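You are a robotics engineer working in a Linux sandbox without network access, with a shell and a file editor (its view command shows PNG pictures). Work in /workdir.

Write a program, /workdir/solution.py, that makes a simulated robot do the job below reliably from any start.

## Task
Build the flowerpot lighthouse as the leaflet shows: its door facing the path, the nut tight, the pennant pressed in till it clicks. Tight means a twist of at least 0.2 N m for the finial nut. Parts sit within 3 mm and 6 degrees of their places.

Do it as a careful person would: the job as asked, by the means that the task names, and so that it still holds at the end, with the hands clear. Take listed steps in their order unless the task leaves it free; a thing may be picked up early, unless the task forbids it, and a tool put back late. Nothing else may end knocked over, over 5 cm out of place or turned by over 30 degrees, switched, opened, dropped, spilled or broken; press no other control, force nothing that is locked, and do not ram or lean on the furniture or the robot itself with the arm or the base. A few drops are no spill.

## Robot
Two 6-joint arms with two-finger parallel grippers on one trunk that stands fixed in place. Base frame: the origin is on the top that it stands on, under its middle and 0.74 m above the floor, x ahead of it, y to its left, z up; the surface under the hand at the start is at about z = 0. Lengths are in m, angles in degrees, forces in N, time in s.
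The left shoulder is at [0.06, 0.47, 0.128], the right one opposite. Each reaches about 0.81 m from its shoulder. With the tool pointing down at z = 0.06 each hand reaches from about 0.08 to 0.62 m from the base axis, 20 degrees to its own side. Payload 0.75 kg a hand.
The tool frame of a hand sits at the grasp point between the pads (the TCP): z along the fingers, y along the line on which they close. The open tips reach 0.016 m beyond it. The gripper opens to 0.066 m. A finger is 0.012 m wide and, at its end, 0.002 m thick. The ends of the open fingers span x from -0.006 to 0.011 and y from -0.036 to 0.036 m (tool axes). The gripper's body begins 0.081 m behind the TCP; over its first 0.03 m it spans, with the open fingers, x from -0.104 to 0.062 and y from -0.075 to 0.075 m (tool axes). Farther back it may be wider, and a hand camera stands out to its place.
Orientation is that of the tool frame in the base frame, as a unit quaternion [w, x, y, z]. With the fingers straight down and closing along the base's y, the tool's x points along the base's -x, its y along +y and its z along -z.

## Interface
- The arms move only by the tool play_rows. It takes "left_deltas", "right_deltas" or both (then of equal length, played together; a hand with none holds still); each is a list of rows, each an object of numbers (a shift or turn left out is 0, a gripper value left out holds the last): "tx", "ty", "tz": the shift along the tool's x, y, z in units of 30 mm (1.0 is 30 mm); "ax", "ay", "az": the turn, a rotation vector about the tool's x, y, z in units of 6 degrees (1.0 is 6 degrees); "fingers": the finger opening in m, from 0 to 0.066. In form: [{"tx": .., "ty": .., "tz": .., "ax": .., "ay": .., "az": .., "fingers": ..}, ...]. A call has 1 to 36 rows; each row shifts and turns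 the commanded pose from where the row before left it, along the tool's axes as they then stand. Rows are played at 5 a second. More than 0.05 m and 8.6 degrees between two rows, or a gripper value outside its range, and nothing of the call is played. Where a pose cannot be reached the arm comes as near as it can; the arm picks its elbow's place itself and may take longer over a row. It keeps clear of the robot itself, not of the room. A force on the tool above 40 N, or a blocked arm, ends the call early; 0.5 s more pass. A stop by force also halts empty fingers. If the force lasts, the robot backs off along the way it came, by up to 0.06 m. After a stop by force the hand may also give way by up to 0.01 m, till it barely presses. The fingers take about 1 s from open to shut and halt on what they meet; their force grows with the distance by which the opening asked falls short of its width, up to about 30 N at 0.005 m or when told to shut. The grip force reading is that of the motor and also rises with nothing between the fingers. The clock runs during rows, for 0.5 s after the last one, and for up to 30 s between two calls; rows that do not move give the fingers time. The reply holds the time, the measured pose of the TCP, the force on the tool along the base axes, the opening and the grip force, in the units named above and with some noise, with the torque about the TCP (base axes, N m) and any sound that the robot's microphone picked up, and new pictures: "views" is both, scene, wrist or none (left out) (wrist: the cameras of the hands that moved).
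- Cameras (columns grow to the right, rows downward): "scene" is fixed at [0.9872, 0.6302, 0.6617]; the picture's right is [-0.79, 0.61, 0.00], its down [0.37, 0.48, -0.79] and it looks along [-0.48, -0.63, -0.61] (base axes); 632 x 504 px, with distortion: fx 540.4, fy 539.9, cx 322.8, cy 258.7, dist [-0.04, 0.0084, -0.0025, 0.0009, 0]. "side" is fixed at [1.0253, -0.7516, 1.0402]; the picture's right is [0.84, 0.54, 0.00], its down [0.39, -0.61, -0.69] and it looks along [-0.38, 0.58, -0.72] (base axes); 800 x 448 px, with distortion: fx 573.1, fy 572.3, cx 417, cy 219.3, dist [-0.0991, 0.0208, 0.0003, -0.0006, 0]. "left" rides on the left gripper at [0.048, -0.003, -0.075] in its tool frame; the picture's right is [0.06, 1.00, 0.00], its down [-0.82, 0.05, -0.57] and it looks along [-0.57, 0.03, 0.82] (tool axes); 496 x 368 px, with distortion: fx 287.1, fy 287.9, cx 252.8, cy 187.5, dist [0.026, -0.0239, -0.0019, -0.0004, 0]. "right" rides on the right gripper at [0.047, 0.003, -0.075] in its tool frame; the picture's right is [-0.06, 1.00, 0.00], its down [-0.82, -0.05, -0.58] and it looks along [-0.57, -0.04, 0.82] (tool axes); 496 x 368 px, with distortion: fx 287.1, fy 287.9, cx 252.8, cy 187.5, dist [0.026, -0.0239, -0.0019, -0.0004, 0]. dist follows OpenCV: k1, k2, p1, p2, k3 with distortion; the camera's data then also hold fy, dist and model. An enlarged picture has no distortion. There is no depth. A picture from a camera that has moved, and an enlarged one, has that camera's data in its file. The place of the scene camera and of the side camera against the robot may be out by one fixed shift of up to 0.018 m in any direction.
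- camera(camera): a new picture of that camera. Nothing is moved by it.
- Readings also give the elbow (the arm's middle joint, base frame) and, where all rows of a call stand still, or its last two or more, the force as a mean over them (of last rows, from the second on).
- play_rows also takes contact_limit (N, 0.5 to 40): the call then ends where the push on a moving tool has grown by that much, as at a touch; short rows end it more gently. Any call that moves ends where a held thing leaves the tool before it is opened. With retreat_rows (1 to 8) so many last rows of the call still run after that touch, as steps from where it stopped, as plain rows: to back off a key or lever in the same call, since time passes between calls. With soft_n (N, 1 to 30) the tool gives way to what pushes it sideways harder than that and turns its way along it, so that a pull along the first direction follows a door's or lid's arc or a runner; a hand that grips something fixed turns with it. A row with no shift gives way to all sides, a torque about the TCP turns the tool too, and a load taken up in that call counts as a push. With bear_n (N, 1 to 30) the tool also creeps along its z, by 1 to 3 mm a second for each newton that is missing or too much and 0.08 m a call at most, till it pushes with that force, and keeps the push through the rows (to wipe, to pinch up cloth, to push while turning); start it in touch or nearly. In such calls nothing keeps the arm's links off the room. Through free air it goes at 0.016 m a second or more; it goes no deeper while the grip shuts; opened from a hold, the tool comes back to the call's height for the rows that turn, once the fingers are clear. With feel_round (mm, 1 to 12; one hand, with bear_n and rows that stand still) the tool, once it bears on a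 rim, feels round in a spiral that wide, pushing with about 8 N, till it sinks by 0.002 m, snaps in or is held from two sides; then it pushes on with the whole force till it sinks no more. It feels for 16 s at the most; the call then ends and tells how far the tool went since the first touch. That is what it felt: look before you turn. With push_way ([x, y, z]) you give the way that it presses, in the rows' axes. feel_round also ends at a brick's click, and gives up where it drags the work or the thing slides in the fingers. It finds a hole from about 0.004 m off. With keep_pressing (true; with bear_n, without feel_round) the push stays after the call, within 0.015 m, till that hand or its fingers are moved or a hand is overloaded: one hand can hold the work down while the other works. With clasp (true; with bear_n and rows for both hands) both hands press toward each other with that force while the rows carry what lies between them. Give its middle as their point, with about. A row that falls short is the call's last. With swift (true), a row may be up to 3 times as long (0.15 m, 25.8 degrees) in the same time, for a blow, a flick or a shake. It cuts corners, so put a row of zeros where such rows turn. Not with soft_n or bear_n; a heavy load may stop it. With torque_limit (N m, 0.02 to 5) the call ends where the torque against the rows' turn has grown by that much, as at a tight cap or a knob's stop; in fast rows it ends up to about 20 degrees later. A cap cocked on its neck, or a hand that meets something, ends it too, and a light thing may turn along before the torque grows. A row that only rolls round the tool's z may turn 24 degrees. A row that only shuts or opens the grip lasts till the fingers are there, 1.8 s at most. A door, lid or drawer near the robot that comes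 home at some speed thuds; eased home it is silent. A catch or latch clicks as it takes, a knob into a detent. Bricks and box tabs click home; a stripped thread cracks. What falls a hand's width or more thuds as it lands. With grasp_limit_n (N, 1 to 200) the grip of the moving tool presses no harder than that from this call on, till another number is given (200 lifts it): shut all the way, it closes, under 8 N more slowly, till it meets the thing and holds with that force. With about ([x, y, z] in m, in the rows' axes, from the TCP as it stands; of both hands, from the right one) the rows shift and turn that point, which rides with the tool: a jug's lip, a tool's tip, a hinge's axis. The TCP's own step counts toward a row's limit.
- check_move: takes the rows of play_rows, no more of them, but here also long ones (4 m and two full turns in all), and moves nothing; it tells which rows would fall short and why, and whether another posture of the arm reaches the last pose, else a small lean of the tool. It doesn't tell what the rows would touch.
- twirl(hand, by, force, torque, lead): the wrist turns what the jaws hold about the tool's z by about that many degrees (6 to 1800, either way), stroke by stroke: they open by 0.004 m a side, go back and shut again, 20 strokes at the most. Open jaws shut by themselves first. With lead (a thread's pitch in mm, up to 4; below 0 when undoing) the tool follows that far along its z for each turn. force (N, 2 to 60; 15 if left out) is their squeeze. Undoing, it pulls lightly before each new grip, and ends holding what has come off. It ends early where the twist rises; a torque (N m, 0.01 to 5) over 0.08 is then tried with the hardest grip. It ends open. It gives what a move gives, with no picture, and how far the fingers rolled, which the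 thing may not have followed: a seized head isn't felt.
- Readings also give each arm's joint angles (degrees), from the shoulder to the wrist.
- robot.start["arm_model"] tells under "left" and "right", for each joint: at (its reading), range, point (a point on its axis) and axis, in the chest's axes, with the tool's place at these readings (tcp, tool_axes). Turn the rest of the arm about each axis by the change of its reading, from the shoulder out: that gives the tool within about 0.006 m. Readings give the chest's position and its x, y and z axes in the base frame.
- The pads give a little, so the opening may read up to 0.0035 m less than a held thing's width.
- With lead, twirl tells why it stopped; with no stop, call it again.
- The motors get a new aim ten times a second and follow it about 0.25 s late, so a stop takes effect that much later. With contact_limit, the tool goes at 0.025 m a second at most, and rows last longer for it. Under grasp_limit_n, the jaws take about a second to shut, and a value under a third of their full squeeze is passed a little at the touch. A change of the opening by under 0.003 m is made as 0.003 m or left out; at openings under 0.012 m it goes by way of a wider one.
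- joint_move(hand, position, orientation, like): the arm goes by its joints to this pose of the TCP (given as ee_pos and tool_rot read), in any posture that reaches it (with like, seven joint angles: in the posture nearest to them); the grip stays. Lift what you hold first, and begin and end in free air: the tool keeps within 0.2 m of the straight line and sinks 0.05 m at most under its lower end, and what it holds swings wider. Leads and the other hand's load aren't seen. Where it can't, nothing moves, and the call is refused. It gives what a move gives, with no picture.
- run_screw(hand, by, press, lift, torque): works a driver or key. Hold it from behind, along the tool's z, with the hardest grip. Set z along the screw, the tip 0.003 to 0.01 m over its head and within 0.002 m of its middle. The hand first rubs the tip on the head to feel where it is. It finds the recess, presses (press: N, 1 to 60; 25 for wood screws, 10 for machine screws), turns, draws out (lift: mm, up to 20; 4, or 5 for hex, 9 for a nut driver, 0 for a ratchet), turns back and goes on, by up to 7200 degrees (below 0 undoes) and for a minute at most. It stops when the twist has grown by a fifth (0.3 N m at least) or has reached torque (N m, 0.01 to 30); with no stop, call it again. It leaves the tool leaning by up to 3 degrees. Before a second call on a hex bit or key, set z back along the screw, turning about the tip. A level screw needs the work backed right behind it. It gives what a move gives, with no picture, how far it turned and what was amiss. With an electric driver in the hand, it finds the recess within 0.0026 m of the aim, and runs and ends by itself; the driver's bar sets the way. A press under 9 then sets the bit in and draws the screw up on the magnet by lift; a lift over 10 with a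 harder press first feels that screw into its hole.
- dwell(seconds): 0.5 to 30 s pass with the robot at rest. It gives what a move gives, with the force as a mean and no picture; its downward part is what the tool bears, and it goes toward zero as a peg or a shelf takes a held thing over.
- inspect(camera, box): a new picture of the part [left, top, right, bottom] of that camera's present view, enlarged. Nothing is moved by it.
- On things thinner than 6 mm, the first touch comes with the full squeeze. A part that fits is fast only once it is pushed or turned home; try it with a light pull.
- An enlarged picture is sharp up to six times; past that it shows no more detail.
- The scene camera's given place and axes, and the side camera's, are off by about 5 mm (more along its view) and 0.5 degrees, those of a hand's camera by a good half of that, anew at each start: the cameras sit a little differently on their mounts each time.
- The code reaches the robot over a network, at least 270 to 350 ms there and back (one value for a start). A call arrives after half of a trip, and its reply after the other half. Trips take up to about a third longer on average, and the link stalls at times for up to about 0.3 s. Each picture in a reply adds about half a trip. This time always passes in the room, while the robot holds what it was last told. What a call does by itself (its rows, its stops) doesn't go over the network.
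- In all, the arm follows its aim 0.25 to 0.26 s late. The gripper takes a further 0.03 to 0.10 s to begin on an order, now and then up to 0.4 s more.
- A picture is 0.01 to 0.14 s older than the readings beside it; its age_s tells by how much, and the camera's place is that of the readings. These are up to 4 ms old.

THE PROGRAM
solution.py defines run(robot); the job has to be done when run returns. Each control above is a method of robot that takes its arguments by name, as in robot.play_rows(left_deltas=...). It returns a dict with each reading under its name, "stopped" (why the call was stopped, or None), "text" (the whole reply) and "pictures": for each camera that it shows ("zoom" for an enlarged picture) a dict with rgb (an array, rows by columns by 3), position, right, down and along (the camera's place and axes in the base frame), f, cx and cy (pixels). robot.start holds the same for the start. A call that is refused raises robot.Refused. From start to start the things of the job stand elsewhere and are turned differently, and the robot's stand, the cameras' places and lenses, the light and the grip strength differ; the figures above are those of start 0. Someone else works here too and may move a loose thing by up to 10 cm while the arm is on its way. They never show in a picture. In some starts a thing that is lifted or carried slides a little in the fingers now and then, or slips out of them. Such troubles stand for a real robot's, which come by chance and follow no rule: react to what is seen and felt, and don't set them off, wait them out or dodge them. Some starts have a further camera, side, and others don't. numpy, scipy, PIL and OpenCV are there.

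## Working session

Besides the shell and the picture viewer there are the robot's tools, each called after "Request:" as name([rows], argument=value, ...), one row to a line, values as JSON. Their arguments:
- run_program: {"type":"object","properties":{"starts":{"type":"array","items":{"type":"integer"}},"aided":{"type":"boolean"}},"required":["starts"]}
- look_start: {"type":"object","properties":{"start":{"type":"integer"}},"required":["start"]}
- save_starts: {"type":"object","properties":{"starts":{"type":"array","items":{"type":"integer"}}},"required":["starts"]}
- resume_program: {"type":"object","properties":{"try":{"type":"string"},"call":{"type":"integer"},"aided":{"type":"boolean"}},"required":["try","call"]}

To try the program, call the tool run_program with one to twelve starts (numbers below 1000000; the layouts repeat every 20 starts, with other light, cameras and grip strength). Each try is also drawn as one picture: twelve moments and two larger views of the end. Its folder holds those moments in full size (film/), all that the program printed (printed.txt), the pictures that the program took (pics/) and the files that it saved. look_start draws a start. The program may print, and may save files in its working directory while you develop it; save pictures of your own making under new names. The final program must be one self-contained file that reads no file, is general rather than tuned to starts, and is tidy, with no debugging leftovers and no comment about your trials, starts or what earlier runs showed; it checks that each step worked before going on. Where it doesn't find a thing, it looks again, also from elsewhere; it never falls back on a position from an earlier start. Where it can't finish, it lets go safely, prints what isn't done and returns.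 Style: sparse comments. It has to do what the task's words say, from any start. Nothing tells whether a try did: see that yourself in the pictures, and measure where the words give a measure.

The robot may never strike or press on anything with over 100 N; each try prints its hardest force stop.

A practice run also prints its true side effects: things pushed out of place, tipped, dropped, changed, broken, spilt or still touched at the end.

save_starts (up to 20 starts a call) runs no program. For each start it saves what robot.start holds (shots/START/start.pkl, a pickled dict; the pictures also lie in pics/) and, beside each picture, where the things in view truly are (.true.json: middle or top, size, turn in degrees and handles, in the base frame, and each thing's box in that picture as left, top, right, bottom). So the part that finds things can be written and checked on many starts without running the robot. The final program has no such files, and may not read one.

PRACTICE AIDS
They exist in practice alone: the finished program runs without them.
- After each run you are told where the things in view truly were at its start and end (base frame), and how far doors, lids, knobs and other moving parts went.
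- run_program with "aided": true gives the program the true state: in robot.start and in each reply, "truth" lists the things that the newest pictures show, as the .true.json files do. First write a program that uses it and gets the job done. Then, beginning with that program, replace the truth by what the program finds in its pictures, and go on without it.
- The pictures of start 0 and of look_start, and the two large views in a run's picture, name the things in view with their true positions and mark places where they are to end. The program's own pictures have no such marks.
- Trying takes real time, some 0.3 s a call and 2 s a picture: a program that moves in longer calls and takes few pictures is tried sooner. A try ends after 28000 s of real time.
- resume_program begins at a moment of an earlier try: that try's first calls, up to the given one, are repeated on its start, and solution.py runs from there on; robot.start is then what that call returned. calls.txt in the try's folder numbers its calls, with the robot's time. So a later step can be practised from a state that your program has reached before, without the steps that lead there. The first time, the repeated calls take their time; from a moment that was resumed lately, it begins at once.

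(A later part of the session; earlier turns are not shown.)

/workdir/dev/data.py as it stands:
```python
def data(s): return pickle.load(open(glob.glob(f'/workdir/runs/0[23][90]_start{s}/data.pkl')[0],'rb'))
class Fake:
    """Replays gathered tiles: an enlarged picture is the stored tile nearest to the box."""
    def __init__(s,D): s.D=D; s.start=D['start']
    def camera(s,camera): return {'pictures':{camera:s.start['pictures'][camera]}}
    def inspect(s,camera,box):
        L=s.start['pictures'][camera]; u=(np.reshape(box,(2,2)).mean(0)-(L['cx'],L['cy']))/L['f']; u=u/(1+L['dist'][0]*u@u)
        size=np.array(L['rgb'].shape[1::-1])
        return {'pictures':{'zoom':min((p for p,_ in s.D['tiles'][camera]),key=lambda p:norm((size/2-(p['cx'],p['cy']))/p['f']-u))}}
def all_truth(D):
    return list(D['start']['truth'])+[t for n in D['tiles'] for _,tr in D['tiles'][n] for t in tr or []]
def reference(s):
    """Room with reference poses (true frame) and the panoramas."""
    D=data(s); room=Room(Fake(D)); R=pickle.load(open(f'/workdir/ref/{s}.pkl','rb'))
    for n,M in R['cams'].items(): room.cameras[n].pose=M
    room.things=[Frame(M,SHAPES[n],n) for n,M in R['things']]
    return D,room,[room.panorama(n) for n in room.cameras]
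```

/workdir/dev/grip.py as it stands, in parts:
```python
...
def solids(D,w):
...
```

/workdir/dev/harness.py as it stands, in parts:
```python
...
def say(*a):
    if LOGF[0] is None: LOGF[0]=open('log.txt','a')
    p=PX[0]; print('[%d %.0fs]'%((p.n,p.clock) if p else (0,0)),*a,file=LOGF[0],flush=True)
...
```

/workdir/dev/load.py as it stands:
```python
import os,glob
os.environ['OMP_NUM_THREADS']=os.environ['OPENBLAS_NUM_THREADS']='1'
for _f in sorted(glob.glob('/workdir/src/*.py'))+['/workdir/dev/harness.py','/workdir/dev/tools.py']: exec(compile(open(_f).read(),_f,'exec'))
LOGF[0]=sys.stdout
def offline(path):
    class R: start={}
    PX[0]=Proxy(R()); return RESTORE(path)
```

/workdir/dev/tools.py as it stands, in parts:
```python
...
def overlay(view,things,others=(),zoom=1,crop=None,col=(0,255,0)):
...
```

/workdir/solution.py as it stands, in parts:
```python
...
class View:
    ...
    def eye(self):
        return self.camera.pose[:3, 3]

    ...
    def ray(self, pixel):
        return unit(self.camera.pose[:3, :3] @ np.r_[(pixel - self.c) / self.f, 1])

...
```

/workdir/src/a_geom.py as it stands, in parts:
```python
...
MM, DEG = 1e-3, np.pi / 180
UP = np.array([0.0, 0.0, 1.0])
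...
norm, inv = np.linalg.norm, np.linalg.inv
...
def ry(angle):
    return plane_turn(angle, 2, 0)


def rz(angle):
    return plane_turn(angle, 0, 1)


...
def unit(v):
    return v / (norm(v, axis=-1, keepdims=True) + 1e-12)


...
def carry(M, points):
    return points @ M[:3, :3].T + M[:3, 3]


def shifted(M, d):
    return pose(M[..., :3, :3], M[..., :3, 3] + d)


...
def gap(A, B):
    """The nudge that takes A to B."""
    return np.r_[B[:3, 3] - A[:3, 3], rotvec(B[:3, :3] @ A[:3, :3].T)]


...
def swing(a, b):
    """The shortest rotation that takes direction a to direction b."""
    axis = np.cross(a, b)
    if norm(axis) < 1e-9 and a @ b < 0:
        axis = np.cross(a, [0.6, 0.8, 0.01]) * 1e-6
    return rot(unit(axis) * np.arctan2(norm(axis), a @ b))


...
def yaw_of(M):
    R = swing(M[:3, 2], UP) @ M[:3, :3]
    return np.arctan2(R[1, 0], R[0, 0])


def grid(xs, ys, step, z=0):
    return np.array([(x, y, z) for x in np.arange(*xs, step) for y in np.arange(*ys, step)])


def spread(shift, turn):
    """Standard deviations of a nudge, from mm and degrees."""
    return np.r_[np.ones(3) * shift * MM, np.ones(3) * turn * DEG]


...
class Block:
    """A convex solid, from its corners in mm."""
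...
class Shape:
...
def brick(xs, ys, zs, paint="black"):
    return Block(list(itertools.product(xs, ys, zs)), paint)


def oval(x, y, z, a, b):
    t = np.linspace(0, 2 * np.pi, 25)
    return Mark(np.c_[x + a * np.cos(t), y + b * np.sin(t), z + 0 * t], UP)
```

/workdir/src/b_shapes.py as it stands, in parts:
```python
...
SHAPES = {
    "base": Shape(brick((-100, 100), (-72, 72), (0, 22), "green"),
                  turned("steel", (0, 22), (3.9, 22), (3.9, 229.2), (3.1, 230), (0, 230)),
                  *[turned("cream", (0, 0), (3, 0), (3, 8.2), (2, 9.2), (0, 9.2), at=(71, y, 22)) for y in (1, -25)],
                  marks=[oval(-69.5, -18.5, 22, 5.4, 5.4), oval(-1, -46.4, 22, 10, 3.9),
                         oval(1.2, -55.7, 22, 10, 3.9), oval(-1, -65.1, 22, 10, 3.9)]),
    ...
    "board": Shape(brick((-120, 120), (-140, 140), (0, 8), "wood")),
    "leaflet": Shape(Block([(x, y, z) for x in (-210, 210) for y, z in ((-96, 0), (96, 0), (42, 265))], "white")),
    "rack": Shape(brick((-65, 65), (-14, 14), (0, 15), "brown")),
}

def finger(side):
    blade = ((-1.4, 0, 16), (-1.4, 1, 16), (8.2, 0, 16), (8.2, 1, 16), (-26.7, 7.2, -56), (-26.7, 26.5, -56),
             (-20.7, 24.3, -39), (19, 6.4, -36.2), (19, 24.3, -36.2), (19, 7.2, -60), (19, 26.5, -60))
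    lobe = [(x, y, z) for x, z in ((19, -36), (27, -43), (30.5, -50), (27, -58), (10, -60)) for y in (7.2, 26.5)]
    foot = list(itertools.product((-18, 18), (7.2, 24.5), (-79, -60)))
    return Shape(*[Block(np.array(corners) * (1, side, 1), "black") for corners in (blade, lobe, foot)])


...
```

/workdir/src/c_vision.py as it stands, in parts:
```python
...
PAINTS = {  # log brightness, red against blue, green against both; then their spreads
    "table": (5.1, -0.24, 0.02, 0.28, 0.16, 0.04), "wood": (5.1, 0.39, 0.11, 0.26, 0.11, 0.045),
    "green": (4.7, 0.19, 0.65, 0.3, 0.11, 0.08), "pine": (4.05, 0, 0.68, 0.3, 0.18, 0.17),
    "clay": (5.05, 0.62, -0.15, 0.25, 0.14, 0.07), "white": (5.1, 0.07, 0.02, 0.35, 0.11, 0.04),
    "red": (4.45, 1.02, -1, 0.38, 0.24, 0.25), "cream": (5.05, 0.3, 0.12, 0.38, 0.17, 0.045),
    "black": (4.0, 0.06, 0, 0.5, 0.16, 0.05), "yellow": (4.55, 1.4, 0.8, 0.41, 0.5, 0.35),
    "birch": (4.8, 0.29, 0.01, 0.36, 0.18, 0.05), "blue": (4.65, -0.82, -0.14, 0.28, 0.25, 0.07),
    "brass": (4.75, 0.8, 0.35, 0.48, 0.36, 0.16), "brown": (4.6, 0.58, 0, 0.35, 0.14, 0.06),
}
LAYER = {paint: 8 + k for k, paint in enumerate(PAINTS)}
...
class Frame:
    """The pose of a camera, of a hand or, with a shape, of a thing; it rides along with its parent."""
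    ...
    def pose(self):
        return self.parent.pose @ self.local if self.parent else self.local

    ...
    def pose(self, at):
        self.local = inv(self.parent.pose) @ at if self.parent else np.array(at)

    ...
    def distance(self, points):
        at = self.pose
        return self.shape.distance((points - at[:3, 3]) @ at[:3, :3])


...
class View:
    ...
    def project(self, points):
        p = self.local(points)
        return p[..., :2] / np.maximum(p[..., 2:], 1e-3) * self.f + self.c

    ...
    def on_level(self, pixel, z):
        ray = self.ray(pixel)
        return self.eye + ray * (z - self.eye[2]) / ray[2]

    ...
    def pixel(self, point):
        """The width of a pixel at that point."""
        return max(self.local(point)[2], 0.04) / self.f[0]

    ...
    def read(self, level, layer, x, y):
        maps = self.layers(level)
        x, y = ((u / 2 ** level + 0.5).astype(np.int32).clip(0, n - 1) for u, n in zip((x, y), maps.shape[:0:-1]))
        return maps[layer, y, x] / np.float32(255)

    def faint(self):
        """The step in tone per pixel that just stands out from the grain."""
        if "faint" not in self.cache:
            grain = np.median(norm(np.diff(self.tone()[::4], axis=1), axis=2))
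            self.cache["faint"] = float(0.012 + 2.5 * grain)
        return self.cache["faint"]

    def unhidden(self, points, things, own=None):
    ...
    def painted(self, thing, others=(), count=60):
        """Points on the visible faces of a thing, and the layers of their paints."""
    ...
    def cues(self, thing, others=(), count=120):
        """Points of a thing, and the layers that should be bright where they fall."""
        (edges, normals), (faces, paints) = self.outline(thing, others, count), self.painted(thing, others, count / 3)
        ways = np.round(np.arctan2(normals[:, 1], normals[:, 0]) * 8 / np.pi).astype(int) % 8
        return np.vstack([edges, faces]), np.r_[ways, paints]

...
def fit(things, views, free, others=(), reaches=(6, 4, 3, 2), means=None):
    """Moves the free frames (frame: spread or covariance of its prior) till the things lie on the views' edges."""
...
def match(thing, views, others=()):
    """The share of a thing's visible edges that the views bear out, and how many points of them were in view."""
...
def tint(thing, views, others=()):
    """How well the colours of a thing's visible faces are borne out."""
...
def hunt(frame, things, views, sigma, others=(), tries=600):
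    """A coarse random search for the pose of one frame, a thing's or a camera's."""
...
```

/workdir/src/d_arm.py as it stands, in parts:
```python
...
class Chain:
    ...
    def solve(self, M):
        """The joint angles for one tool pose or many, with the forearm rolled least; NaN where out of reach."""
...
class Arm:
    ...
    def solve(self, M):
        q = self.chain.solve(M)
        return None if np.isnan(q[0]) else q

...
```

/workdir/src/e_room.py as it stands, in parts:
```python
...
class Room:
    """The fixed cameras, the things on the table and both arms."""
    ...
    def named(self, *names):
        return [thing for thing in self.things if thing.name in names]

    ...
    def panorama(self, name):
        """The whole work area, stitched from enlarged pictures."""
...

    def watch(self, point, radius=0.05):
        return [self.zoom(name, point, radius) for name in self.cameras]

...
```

View /tmp/m.png

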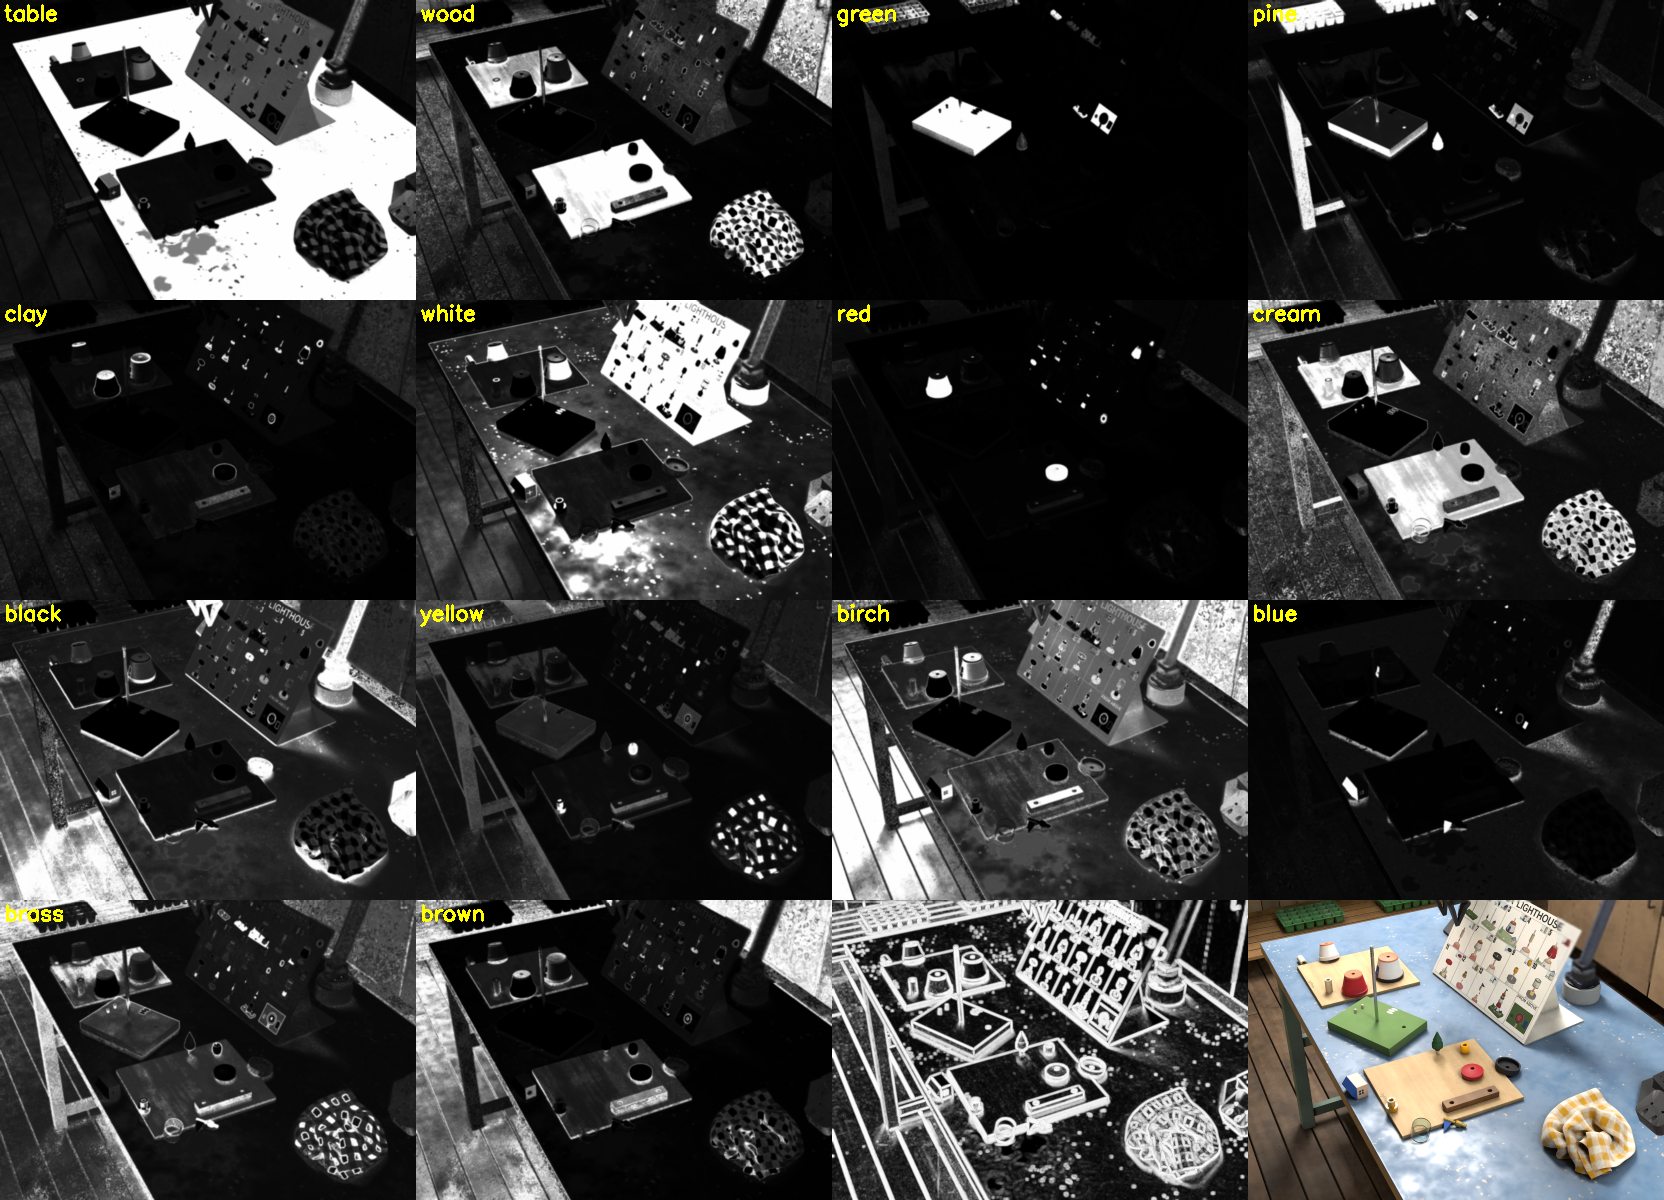

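```bash
cd /workdir; cat >> src/c_vision.py <<'E'


# ---------------------------------------------------------------- searching the table

UPS = {  # the directions in a thing that can point up when it is at rest
    "hut": [UP, (1, 0, 0), (0, 1, 0), (-13, 0, -16), (1, 0, 3), (0, 1, 3)], "base": [UP], "board": [UP],
    "leaflet": [UP], "rack": [UP], "pennant": [UP] + [(-0.2, y, z) for y in (-1, 1) for z in (-0.3, 0, 0.3)],
}
TWO_ENDED = ("spacer", "bead", "tube")
FLAT = np.array([1, 1, 0.02, 0.01, 0.01, 1])


def resting(name):
    tilts = np.array((0, 20, 90) if name in TWO_ENDED else (0, 20, 75, 105, 180)) * DEG
    for up in UPS.get(name, ry(tilts) @ UP):
        up = unit(np.array(up, float))
        count = 24 if name in UPS else 1 if abs(up[2]) > 0.99 else 8 if up[2] > 0.5 else 16
        yield from rz(np.arange(count) * 2 * np.pi / count) @ swing(up, UP)


def floor_under(points, things):
    z = np.zeros(len(points))
    for thing in things:
        if thing.name in ("board", "rack", "base"):
            low, high = thing.shape.solids[0].box
            local = carry(inv(thing.pose), points)[:, :2]
            z[((local > low[:2]) & (local < high[:2])).all(1)] = thing.pose[2, 3] + high[2]
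    return z


def quality(thing, views, others=()):
    edges, count = match(thing, views, others)
    colour = 0.7 if thing.shape.clear else tint(thing, views, others)
    return edges ** 0.6 * colour ** 0.4 * count / (count + 8)


def search(name, views, area, others=(), tries=8):
    """The likeliest poses of a thing that rests somewhere in an area, as (quality, frame), the best first."""
    shape = SHAPES[name]
    step, skin = max(shape.size / 10, 2.5 * MM), shape.skin(shape.size / 8)
    levels = [int(np.clip(np.log2(step / view.pixel(np.array([0.5, 0, 0]))) + 0.3, 0, 5)) for view in views]
    spots = grid(*area, step)
    spots[:, 2] = floor_under(spots, others)
    middles = spots + UP * min(np.ptp(shape.box, axis=0).min() / 2, 0.02)
    solid = [t for t in others if t.name not in ("board", "rack")]
    seen = np.array([view.unhidden(middles, solid) for view in views])
    keep = seen.any(0)
    paints = np.array([[LAYER[p]] for p in PAINTS if np.mean(skin[2] == p) > 0.08])
    for view, level, visible in zip(views, levels, seen) if not shape.clear else ():
        keep &= ~visible | (view.read(level + 1, paints, *view.project(middles).T).max(0) > 0.25)
    for thing in solid:
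        keep &= thing.distance(middles) > 3 * MM
    cells, hits = (spots[:, :2] // 0.12) @ [100, 1], []
    for cell, R in itertools.product(np.unique(cells[keep]), list(resting(name))):
        k = np.flatnonzero(keep & (cells == cell))
        offset = -R @ shape.middle * [1, 1, 0] - UP * (skin[0] @ R[2]).min()
        sample, score = Frame(pose(R, spots[k].mean(0) + offset), shape), 0
        for view, level, visible in zip(views, levels, seen):
            points, layers = view.cues(sample, (), 70)
            u = view.project(spots[k] + offset + R @ shape.middle)
            du = view.project(points) - view.project(sample.middle)
            share = view.read(level, layers, u[:, :1] + du[:, 0], u[:, 1:] + du[:, 1]).sum(1) / (len(du) + 3)
            score = score + np.where(visible[k], share, 0.45)
        hits.append((score.max(), pose(R, spots[k[score.argmax()]] + offset)))
    sigma, found, begun = spread(step / MM * 0.7, 8) * (FLAT if UPS.get(name) == [UP] else 1), [], []
    for _, at in sorted(hits, key=lambda h: -h[0]):
        thing = Frame(at, shape, name)
        if sum(norm(thing.middle - middle) < shape.size * 0.7 for middle in begun) < tries / 2:
            begun.append(thing.middle)
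            hunt(thing, [thing], views, sigma, others, 300)
            fit([thing], views, {thing: sigma}, others)
            found.append((quality(thing, views, others), thing))
            if len(found) == tries:
                break
    return sorted(found, key=lambda f: -f[0])
E
python3 - <<'E'
p='/workdir/src/c_vision.py'; s=open(p).read()
s=s.replace('''    "hut": [UP, (1, 0, 0), (0, 1, 0), (-13, 0, -16), (1, 0, 3), (0, 1, 3)], "base": [UP], "board": [UP],
    "leaflet": [UP], "rack": [UP], "pennant": [UP] + [(-0.2, y, z) for y in (-1, 1) for z in (-0.3, 0, 0.3)],
}''','''    "hut": [UP, (1, 0, 0), (0, 1, 0), (-13, 0, -16), (1, 0, 3), (0, 1, 3)],
    "pennant": [UP] + [(-0.2, y, z) for y in (-1, 1) for z in (-0.3, 0, 0.3)],
} | dict.fromkeys(FIXTURES := ("base", "board", "leaflet", "rack"), [UP])''').replace("(FLAT if UPS.get(name) == [UP] else 1)","(FLAT if name in FIXTURES else 1)")
open(p,'w').write(s)
p='/workdir/src/b_shapes.py'; s=open(p).read()
s=s.replace('(0, 15), "brown")','(0, 15), "birch")')
open(p,'w').write(s)
p='/workdir/src/e_room.py'; s=open(p).read()
s=s.replace('''    def watch(self''','''    def survey(self):
        """Finds the furniture, with it the true places of the fixed cameras, and then the parts."""
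        views = [self.panorama(name) for name in self.cameras]
        means = {view.camera: view.camera.pose for view in views}
        bases = [search("base", [view], TABLE)[0][1] for view in views]
        for view, base in zip(views, bases):
            view.camera.pose = shifted(view.camera.pose, np.mean([b.middle for b in bases], 0) - base.middle)
        for name in ("base", "board", "board", "leaflet", "rack", *PARTS):
            found = search(name, views, ((0.1, 0.4), (-0.3, 0.3)) if name == "leaflet" else TABLE, self.things)
            say("  ", name, [round(f[0], 2) for f in found], time.process_time())  # DEV
            self.things.append(found[0][1])
            if name in ("board", "rack"):
                flat = self.named("base", "board", "rack")
                for _ in range(2):
                    fit(flat, views, dict.fromkeys(means, spread(10, 0.5)) | dict.fromkeys(flat, spread(20, 5) * FLAT),
                        self.things, (8, 6, 4, 2), means)
        return views

    def watch(self''')
s=s.replace('''LEVER =''','''TABLE = (0.2, 0.78), (-0.6, 0.55)
PARTS = ("large", "medium", "small", "saucer", "roof", "hut", "tree", "bead", "nut", "pennant", "spacer", "spacer",
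         "tube")
LEVER =''')
open(p,'w').write(s)
E
cat > dev/tsurvey.py <<'E'
exec(open('/workdir/dev/load.py').read()); exec(open('/workdir/dev/data.py').read())
verbose='-v' in sys.argv
if not verbose: say=lambda *a:None
for s in [int(a) for a in sys.argv[1:] if a!='-v']:
    D=data(s); room=Room(Fake(D)); t0=time.process_time(); views=room.survey(); R=pickle.load(open(f'/workdir/ref/{s}.pkl','rb'))
    ref=[Frame(M,SHAPES[n],n) for n,M in R['things']]; b=[r for r in ref if r.name=='base'][0]; T=b.pose@inv(room.base.pose); txt=''
    for t in room.things:
        c=[(norm(carry(T,t.middle)-r.middle)/MM,np.arccos(min(1,(abs if t.name in TWO_ENDED else float)((T@t.pose)[:3,2]@r.pose[:3,2])))/DEG) for r in ref if r.name==t.name]
        d,a=min(c,default=(0,0)); q=quality(t,views,room.things)
        txt+=' %s %.2f'%(t.name[:4],q)+('[%.0fmm %.0fd]'%(d,a) if (d>3 or a>6) and t.name not in('board','leaflet') else '')
    print(s,'%.0fs'%(time.process_time()-t0),gap(b.pose,room.base.pose)/spread(1,1),txt,flush=True)
    cv2.imwrite(f'/tmp/sv{s}.png',np.hstack([cv2.resize(o:=overlay(v,room.things),(int(o.shape[1]*900/o.shape[0]),900),interpolation=cv2.INTER_AREA) for v in views]))
    pickle.dump(dict(cams={n:c.pose for n,c in room.cameras.items()},things=[(t.name,t.pose) for t in room.things]),open(f'/workdir/ref/found{s}.pkl','wb'))
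E
python3 dev/tsurvey.py -v 3
```

```text
[0 0s]    base [0.69, 0.69, 0.58, 0.41, 0.19, 0.19, 0.19, 0.19] 5.870880373
[0 0s]    board [0.62, 0.62, 0.61, 0.51, 0.49, 0.48, 0.4, 0.39] 7.964527403
[0 0s]    board [0.65, 0.63, 0.56, 0.5, 0.43, 0.41, 0.37, 0.37] 10.195514062
[0 0s]    leaflet [0.47, 0.47, 0.46, 0.32, 0.3, 0.3, 0.28, 0.25] 11.944920249
[0 0s]    rack [0.5, 0.5, 0.49, 0.48, 0.44, 0.35, 0.34, 0.33] 15.28553174
[0 0s]    large [0.77, 0.74, 0.7, 0.36, 0.33, 0.29, 0.27, 0.27] 27.074409339
[0 0s]    medium [0.8, 0.8, 0.8, 0.8, 0.23, 0.11, 0.1, 0.1] 28.62301724
[0 0s]    small [0.85, 0.85, 0.85, 0.85, 0.34, 0.3, 0.29, 0.27] 36.624644001
[0 0s]    saucer [0.85, 0.84, 0.84, 0.8, 0.49, 0.48, 0.39, 0.38] 42.819584308
[0 0s]    roof [0.9, 0.89, 0.89, 0.89, 0.66, 0.65, 0.65, 0.53] 44.138145998
[0 0s]    hut [0.81, 0.81, 0.59, 0.57, 0.52, 0.4, 0.4, 0.36] 70.784150088
[0 0s]    tree [0.78, 0.78, 0.78, 0.77, 0.39, 0.34, 0.33, 0.24] 82.766993521
[0 0s]    bead [0.74, 0.73, 0.73, 0.72, 0.45, 0.45, 0.44, 0.44] 86.071768442
[0 0s]    nut [0.68, 0.68, 0.67, 0.65, 0.42, 0.42, 0.42, 0.39] 93.626068952
[0 0s]    pennant [0.82, 0.75, 0.68, 0.68, 0.67, 0.43, 0.36, 0.35] 127.516068999
[0 0s]    spacer [0.73, 0.72, 0.72, 0.62, 0.59, 0.58, 0.48, 0.4] 132.932434712
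[0 0s]    spacer [0.72, 0.71, 0.56, 0.44, 0.42, 0.38, 0.36, 0.34] 138.386123652
[0 0s]    tube [0.72, 0.72, 0.72, 0.65, 0.52, 0.52, 0.49, 0.49] 146.376374571
3 146s [ 4.64 -2.11 -0.28 -0.08 -0.02 -0.01]  base 0.84 boar 0.83 boar 0.74 leaf 0.40 rack 0.52 larg 0.77 medi 0.80 smal 0.85 sauc 0.85 roof 0.90 hut 0.81 tree 0.78 bead 0.74 nut 0.68 penn 0.82 spac 0.73 spac 0.72 tube 0.72
```

```bash
cd /workdir; python3 - <<'E'
p='/workdir/src/c_vision.py'; s=open(p).read()
old=s[s.index("    keep = seen.any(0)"):s.index("    for thing in solid:")]
s=s.replace(old,'''    keep = seen.any(0)
    if not shape.clear:
        paints = [LAYER[p] for p in PAINTS if np.mean(skin[2] == p) > 0.08]
        near = [[view.nearby(level, paint, middles, radius) for paint in paints]
                for radius in (shape.size / 4, shape.size) for view, level in zip(views, levels)]
        inner, outer = np.reshape(near, (2, len(views), len(paints), -1)) > 0.55
        keep &= (inner.any(1) | ~seen).all(0) & (outer & seen[:, None]).any(0).all(0)
''')
s=s.replace('''    def faint(self):''','''    def nearby(self, level, layer, points, radius):
        """The most that a layer shows round each point."""
        width = 2 * int(radius / self.pixel(points.mean(0)) / 2 ** level + 0.5) + 1
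        most = cv2.dilate(self.layers(level)[layer], np.ones((width, width)))
        x, y = (self.project(points) / 2 ** level + 0.5).astype(int).clip(0, np.array(most.shape[::-1]) - 1).T
        return most[y, x] / 255

    def faint(self):''')
open(p,'w').write(s)
E
python3 dev/tsurvey.py -v 3
```

```text
[0 0s]    base [0.69, 0.69, 0.57, 0.41, 0.23, 0.22, 0.2, 0.19] 6.276404432
[0 0s]    board [0.62, 0.62, 0.5, 0.5, 0.48, 0.44, 0.4, 0.39] 8.610666513
[0 0s]    board [0.65, 0.63, 0.55, 0.53, 0.46, 0.43, 0.41, 0.37] 11.352093559
[0 0s]    leaflet [0.51, 0.5, 0.48, 0.31, 0.3, 0.29, 0.29, 0.26] 13.499521875
[0 0s]    rack [0.5, 0.5, 0.5, 0.49, 0.36, 0.36, 0.35, 0.34] 15.506957203
[0 0s]    large [0.77, 0.74, 0.7, 0.64, 0.38, 0.31, 0.29, 0.24] 18.901920098
[0 0s]    medium [0.8, 0.8, 0.8, 0.6, 0.3, 0.29, 0.27, 0.25] 19.975171453
[0 0s]    small [0.85, 0.85, 0.85, 0.85, 0.45, 0.38, 0.33, 0.27] 22.065710707
[0 0s]    saucer [0.85, 0.85, 0.84, 0.62, 0.49, 0.47, 0.38, 0.38] 27.231356034
[0 0s]    roof [0.9, 0.89, 0.89, 0.89, 0.46, 0.36, 0.28, 0.28] 28.830144573
[0 0s]    hut [0.81, 0.81, 0.59, 0.57, 0.39, 0.39, 0.39, 0.35] 43.749965974
[0 0s]    tree [0.79, 0.78, 0.78, 0.77, 0.39, 0.34, 0.34, 0.27] 49.704776433
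[0 0s]    bead [0.74, 0.74, 0.73, 0.73, 0.47, 0.47, 0.44, 0.43] 51.56993006
[0 0s]    nut [0.68, 0.67, 0.67, 0.65, 0.43, 0.42, 0.41, 0.41] 58.704575593
[0 0s]    pennant [0.82, 0.82, 0.82, 0.82, 0.67, 0.67, 0.66, 0.43] 79.418326421
[0 0s]    spacer [0.72, 0.71, 0.71, 0.59, 0.59, 0.56, 0.41, 0.34] 84.133442292
[0 0s]    spacer [0.71, 0.7, 0.62, 0.5, 0.45, 0.44, 0.36, 0.33] 89.108650699
[0 0s]    tube [0.72, 0.72, 0.71, 0.61, 0.53, 0.47, 0.44, 0.44] 99.015231355
3 99s [ 4.53 -2.78 -0.18 -0.13 -0.02 -0.02]  base 0.84 boar 0.83 boar 0.74 leaf 0.46 rack 0.52 larg 0.77 medi 0.80 smal 0.85 sauc 0.85 roof 0.90 hut 0.81 tree 0.79 bead 0.74 nut 0.68 penn 0.82 spac 0.72 spac 0.71 tube 0.72
```

View /tmp/sv3.png

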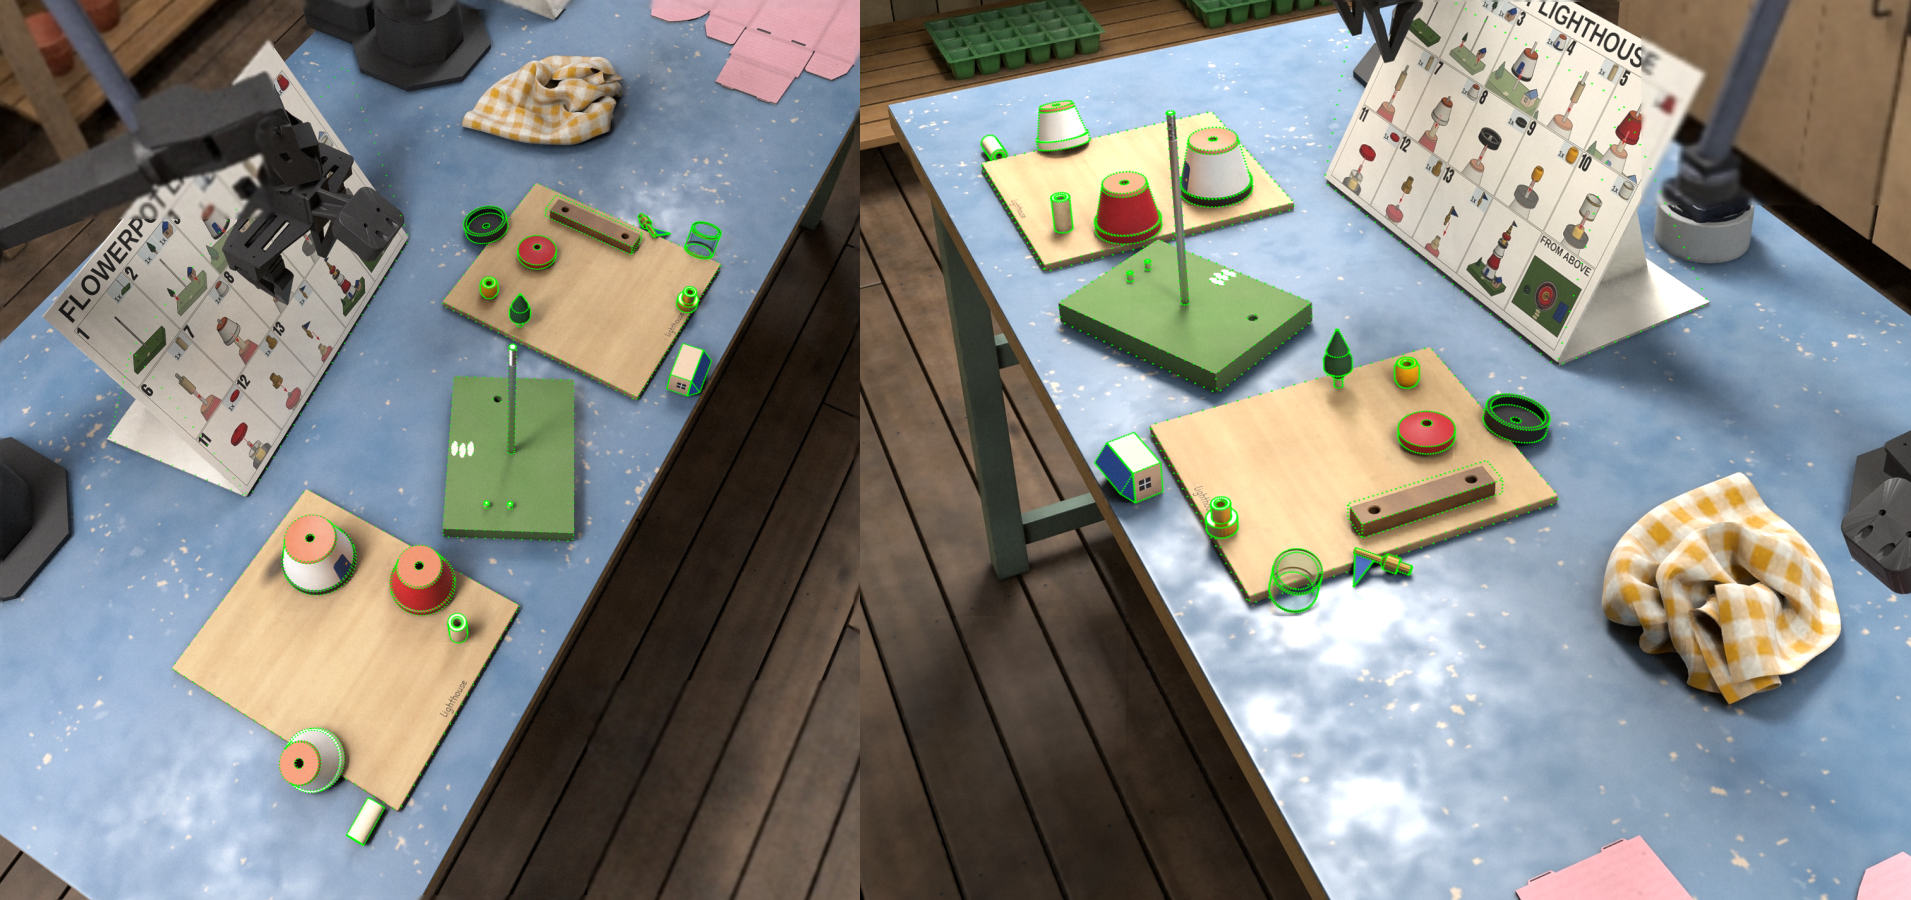

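```bash
cd /workdir; cat > /tmp/a.py <<'E'
exec(open('/workdir/dev/load.py').read()); exec(open('/workdir/dev/data.py').read())
D=data(3); room=Room(Fake(D)); views=[room.panorama(n) for n in room.cameras]; R=pickle.load(open('ref/found3.pkl','rb'))
for n,M in R['cams'].items(): room.cameras[n].pose=M
room.things=[Frame(M,SHAPES[n],n) for n,M in R['things']]
def tri(a,b):
    A=np.zeros((3,3)); y=np.zeros(3)
    for v,u in zip(views,(a,(b[0]-861,b[1]))):
        r=v.ray(np.array(u)*v.size[1]/900); P=np.eye(3)-np.outer(r,r); A+=P; y+=P@v.eye
    return np.linalg.solve(A,y)
L=room.named('leaflet')[0]
for a,b in (((270,42),(1704,74)),((248,496),(1327,182)),((406,237),(1560,362))): print(carry(inv(L.pose),tri(a,b))/MM)
print(carry(inv(L.pose),views[1].on_level(np.array((1709-861,302))*views[1].size[1]/900,0))/MM)
rack=room.named('rack')[0]; best=[]
for a,b,c in itertools.product((58,60,62,64),(9,10,11,12,13),(12,13,14,15,16)):
    t=Frame(rack.pose,Shape(brick((-a,a),(-b,b),(0,c),'birch')),'rack'); fit([t],views,{t:spread(5,3)*FLAT},(),(8,6,4,3,2)); best.append((match(t,views)[0],a,b,c,t.pose))
best.sort(key=lambda b:-b[0]); print([b[:4] for b in best[:4]]); M=best[0][4]
for u in ((1373,510),(1471,479)): print(carry(inv(M),views[1].on_level(np.array((u[0]-861,u[1]))*views[1].size[1]/900,M[2,3]+best[0][3]*MM))/MM)
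for B in room.named('board'): print((inv(B.pose)@M)[:3,3]/MM,yaw_of(inv(B.pose)@M)/DEG)
t=Frame(M,Shape(brick((-55,55),(-8,8),(0,best[0][3]),'birch')))
for v in views:
    p,_=v.painted(t); u=v.project(p).astype(int); l=np.log(v.rgb[u[:,1],u[:,0]]+10.); x=np.c_[l.mean(1),l[:,0]-l[:,2],2*l[:,1]-l[:,0]-l[:,2]]; print(x.mean(0),x.std(0))
E
python3 /tmp/a.py
```

```text
[-208.91  -54.43  264.4 ]
[209.25  94.18  -0.94]
[-208.61   91.85    2.39]
[-208.21  -96.71    0.6 ]
[(0.7465591011639535, 62, 12, 13), (0.6866809101561105, 62, 12, 12), (0.6695699405872375, 60, 12, 13), (0.6688279839482034, 64, 12, 13)]
[-46.92   0.24  13.02]
[44.14  0.27 12.99]
[85.13 30.02  9.97] 90.00214134254816
[-628.21  -30.22   10.56] -91.25512652804677
[ 4.63  0.52 -0.01] [0.33 0.19 0.06]
[4.75 0.54 0.03] [0.43 0.21 0.07]
```

```bash
cd /workdir; python3 - <<'E'
p='/workdir/src/b_shapes.py'; s=open(p).read()
old=s[s.index('    "leaflet": Shape('):s.index('}\n\n\ndef finger')]
s=s.replace(old,'''    "leaflet": Shape(*[Block([(x, y, z) for x in (-half, half) for y, z in side], "white") for half, side in (
        (209, ((-95, 0), (-90, 0), (55, 265))), (209, ((-90, 0), (96, 0), (96, 1))),
        (150, ((-60, 0), (50, 0), (10, 150))))]),
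    "rack": Shape(brick((-62, 62), (-12, 12), (0, 15), "brown"), marks=[oval(x, 0, 15, 5, 5) for x in (-45.5, 45.5)]),
''')
open(p,'w').write(s)
p='/workdir/src/c_vision.py'; s=open(p).read()
s=s.replace('"brown": (4.6, 0.58, 0, 0.35, 0.14, 0.06)','"brown": (4.65, 0.53, 0.01, 0.35, 0.14, 0.05)')
open(p,'w').write(s)
E
(python3 dev/tsurvey.py 0 1 2 3 4 5 6 7 8 9 > /tmp/s1.txt 2>&1 &) ; (python3 dev/tsurvey.py 10 11 12 13 14 15 16 17 18 19 > /tmp/s2.txt 2>&1 &); sleep 420; cat /tmp/s1.txt /tmp/s2.txt
```

```text
0 96s [-1.78 -4.96 -0.27  0.01  0.06  0.11]  base 0.85 boar 0.78 boar 0.88 leaf 0.43 rack 0.72 larg 0.78 medi 0.81 smal 0.76 sauc 0.84 roof 0.87 hut 0.81 tree 0.78 bead 0.77 nut 0.78 penn 0.78 spac 0.77 spac 0.74 tube 0.71
1 72s [ 1.75  0.7   0.1   0.02 -0.01 -0.1 ]  base 0.85 boar 0.84 boar 0.87 leaf 0.54 rack 0.71 larg 0.79 medi 0.82 smal 0.83 sauc 0.80 roof 0.88 hut 0.85 tree 0.75 bead 0.75 nut 0.73 penn 0.80 spac 0.74 spac 0.73 tube 0.73
2 73s [-0.41  0.61 -0.15 -0.03 -0.02 -0.13]  base 0.86 boar 0.84 boar 0.82 leaf 0.52 rack 0.76 larg 0.79 medi 0.81 smal 0.80 sauc 0.84 roof 0.90 hut 0.84 tree 0.76 bead 0.73 nut 0.68 penn 0.81 spac 0.83 spac 0.70 tube 0.71
3 81s [ 4.02 -1.34  0.2  -0.05  0.01 -0.01]  base 0.84 boar 0.83 boar 0.74 leaf 0.56 rack 0.75 larg 0.79 medi 0.80 smal 0.86 sauc 0.85 roof 0.90 hut 0.81 tree 0.78 bead 0.75 nut 0.68 penn 0.82 spac 0.73 spac 0.71 tube 0.72
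4 83s [-0.98  3.51 -0.32  0.1   0.03 -0.08]  base 0.84 boar 0.85 boar 0.86 leaf 0.53 rack 0.77 larg 0.78 medi 0.82 smal 0.82 sauc 0.82 roof 0.90 hut 0.80 tree 0.76 bead 0.73 nut 0.81 penn 0.82 spac 0.75 spac 0.75 tube 0.72
10 110s [ 1.06 -0.3  -0.08  0.05 -0.04  0.06]  base 0.85 boar 0.83 boar 0.83 leaf 0.47 rack 0.73 larg 0.84 medi 0.84 smal 0.78 sauc 0.86 roof 0.91 hut 0.84 tree 0.81 bead 0.79 nut 0.84 penn 0.81 spac 0.78 spac 0.72 tube 0.73
11 80s [-3.36 -0.23  0.37  0.08 -0.11  0.02]  base 0.84 boar 0.81 boar 0.81 leaf 0.58 rack 0.73 larg 0.72 medi 0.79 smal 0.79 sauc 0.79[4mm 1d] roof 0.89[7mm 0d] hut 0.83[3mm 0d] tree 0.80[9mm 2d] bead 0.76 nut 0.70 penn 0.73[2mm 7d] spac 0.64 spac 0.64 tube 0.69[1mm 79d]
12 68s [ 0.23  3.34 -0.13  0.02  0.01  0.05]  base 0.85 boar 0.85 boar 0.84 leaf 0.55 rack 0.76 larg 0.81 medi 0.81 smal 0.76 sauc 0.81 roof 0.89 hut 0.77 tree 0.74 bead 0.75 nut 0.68 penn 0.74 spac 0.71 spac 0.70 tube 0.71
13 70s [-2.71 -8.2   0.04  0.13 -0.1   0.06]  base 0.86 boar 0.86 boar 0.85 leaf 0.59 rack 0.74 larg 0.80 medi 0.83 smal 0.81 sauc 0.84 roof 0.90 hut 0.84 tree 0.81 bead 0.78 nut 0.61 penn 0.78 spac 0.75 spac 0.74 tube 0.71
```

```bash
cd /workdir; pgrep -af tsurvey; cat /tmp/s1.txt /tmp/s2.txt
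```

```text
0 96s [-1.78 -4.96 -0.27  0.01  0.06  0.11]  base 0.85 boar 0.78 boar 0.88 leaf 0.43 rack 0.72 larg 0.78 medi 0.81 smal 0.76 sauc 0.84 roof 0.87 hut 0.81 tree 0.78 bead 0.77 nut 0.78 penn 0.78 spac 0.77 spac 0.74 tube 0.71
1 72s [ 1.75  0.7   0.1   0.02 -0.01 -0.1 ]  base 0.85 boar 0.84 boar 0.87 leaf 0.54 rack 0.71 larg 0.79 medi 0.82 smal 0.83 sauc 0.80 roof 0.88 hut 0.85 tree 0.75 bead 0.75 nut 0.73 penn 0.80 spac 0.74 spac 0.73 tube 0.73
2 73s [-0.41  0.61 -0.15 -0.03 -0.02 -0.13]  base 0.86 boar 0.84 boar 0.82 leaf 0.52 rack 0.76 larg 0.79 medi 0.81 smal 0.80 sauc 0.84 roof 0.90 hut 0.84 tree 0.76 bead 0.73 nut 0.68 penn 0.81 spac 0.83 spac 0.70 tube 0.71
3 81s [ 4.02 -1.34  0.2  -0.05  0.01 -0.01]  base 0.84 boar 0.83 boar 0.74 leaf 0.56 rack 0.75 larg 0.79 medi 0.80 smal 0.86 sauc 0.85 roof 0.90 hut 0.81 tree 0.78 bead 0.75 nut 0.68 penn 0.82 spac 0.73 spac 0.71 tube 0.72
4 83s [-0.98  3.51 -0.32  0.1   0.03 -0.08]  base 0.84 boar 0.85 boar 0.86 leaf 0.53 rack 0.77 larg 0.78 medi 0.82 smal 0.82 sauc 0.82 roof 0.90 hut 0.80 tree 0.76 bead 0.73 nut 0.81 penn 0.82 spac 0.75 spac 0.75 tube 0.72
5 76s [-1.92 -3.16 -0.67 -0.05  0.01 -0.01]  base 0.83 boar 0.85 boar 0.84 leaf 0.50 rack 0.72 larg 0.77 medi 0.82 smal 0.75 sauc 0.81 roof 0.87 hut 0.78 tree 0.79 bead 0.72 nut 0.78 penn 0.80 spac 0.78 spac 0.77 tube 0.75
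6 85s [-3.05 -0.64 -0.06  0.04 -0.05  0.16]  base 0.84 boar 0.87 boar 0.82 leaf 0.68 rack 0.75 larg 0.74 medi 0.83 smal 0.80 sauc 0.83 roof 0.88 hut 0.85 tree 0.79 bead 0.74 nut 0.82 penn 0.79 spac 0.74 spac 0.71 tube 0.72
10 110s [ 1.06 -0.3  -0.08  0.05 -0.04  0.06]  base 0.85 boar 0.83 boar 0.83 leaf 0.47 rack 0.73 larg 0.84 medi 0.84 smal 0.78 sauc 0.86 roof 0.91 hut 0.84 tree 0.81 bead 0.79 nut 0.84 penn 0.81 spac 0.78 spac 0.72 tube 0.73
11 80s [-3.36 -0.23  0.37  0.08 -0.11  0.02]  base 0.84 boar 0.81 boar 0.81 leaf 0.58 rack 0.73 larg 0.72 medi 0.79 smal 0.79 sauc 0.79[4mm 1d] roof 0.89[7mm 0d] hut 0.83[3mm 0d] tree 0.80[9mm 2d] bead 0.76 nut 0.70 penn 0.73[2mm 7d] spac 0.64 spac 0.64 tube 0.69[1mm 79d]
12 68s [ 0.23  3.34 -0.13  0.02  0.01  0.05]  base 0.85 boar 0.85 boar 0.84 leaf 0.55 rack 0.76 larg 0.81 medi 0.81 smal 0.76 sauc 0.81 roof 0.89 hut 0.77 tree 0.74 bead 0.75 nut 0.68 penn 0.74 spac 0.71 spac 0.70 tube 0.71
13 70s [-2.71 -8.2   0.04  0.13 -0.1   0.06]  base 0.86 boar 0.86 boar 0.85 leaf 0.59 rack 0.74 larg 0.80 medi 0.83 smal 0.81 sauc 0.84 roof 0.90 hut 0.84 tree 0.81 bead 0.78 nut 0.61 penn 0.78 spac 0.75 spac 0.74 tube 0.71
14 87s [ 3.88 -3.83  0.05  0.03  0.04  0.17]  base 0.84 boar 0.81 boar 0.80 leaf 0.55 rack 0.66 larg 0.82 medi 0.80 smal 0.79 sauc 0.82 roof 0.88 hut 0.82 tree 0.79 bead 0.74 nut 0.64 penn 0.78 spac 0.74 spac 0.73 tube 0.76
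15 79s [-1.81 -0.58 -0.48 -0.01 -0.11 -0.03]  base 0.86 boar 0.85 boar 0.85 leaf 0.59 rack 0.71 larg 0.79 medi 0.81 smal 0.80 sauc 0.81 roof 0.90 hut 0.74 tree 0.80 bead 0.76 nut 0.78 penn 0.80 spac 0.78 spac 0.75 tube 0.73
16 75s [-4.67  1.26  0.75  0.17 -0.03  0.21]  base 0.87 boar 0.83 boar 0.89 leaf 0.67 rack 0.62 larg 0.86 medi 0.85 smal 0.80 sauc 0.76[5mm 0d] roof 0.90[6mm 0d] hut 0.78[5mm 2d] tree 0.81[10mm 1d] bead 0.72 nut 0.61 penn 0.78 spac 0.80 spac 0.73 tube 0.75[4mm 0d]
```

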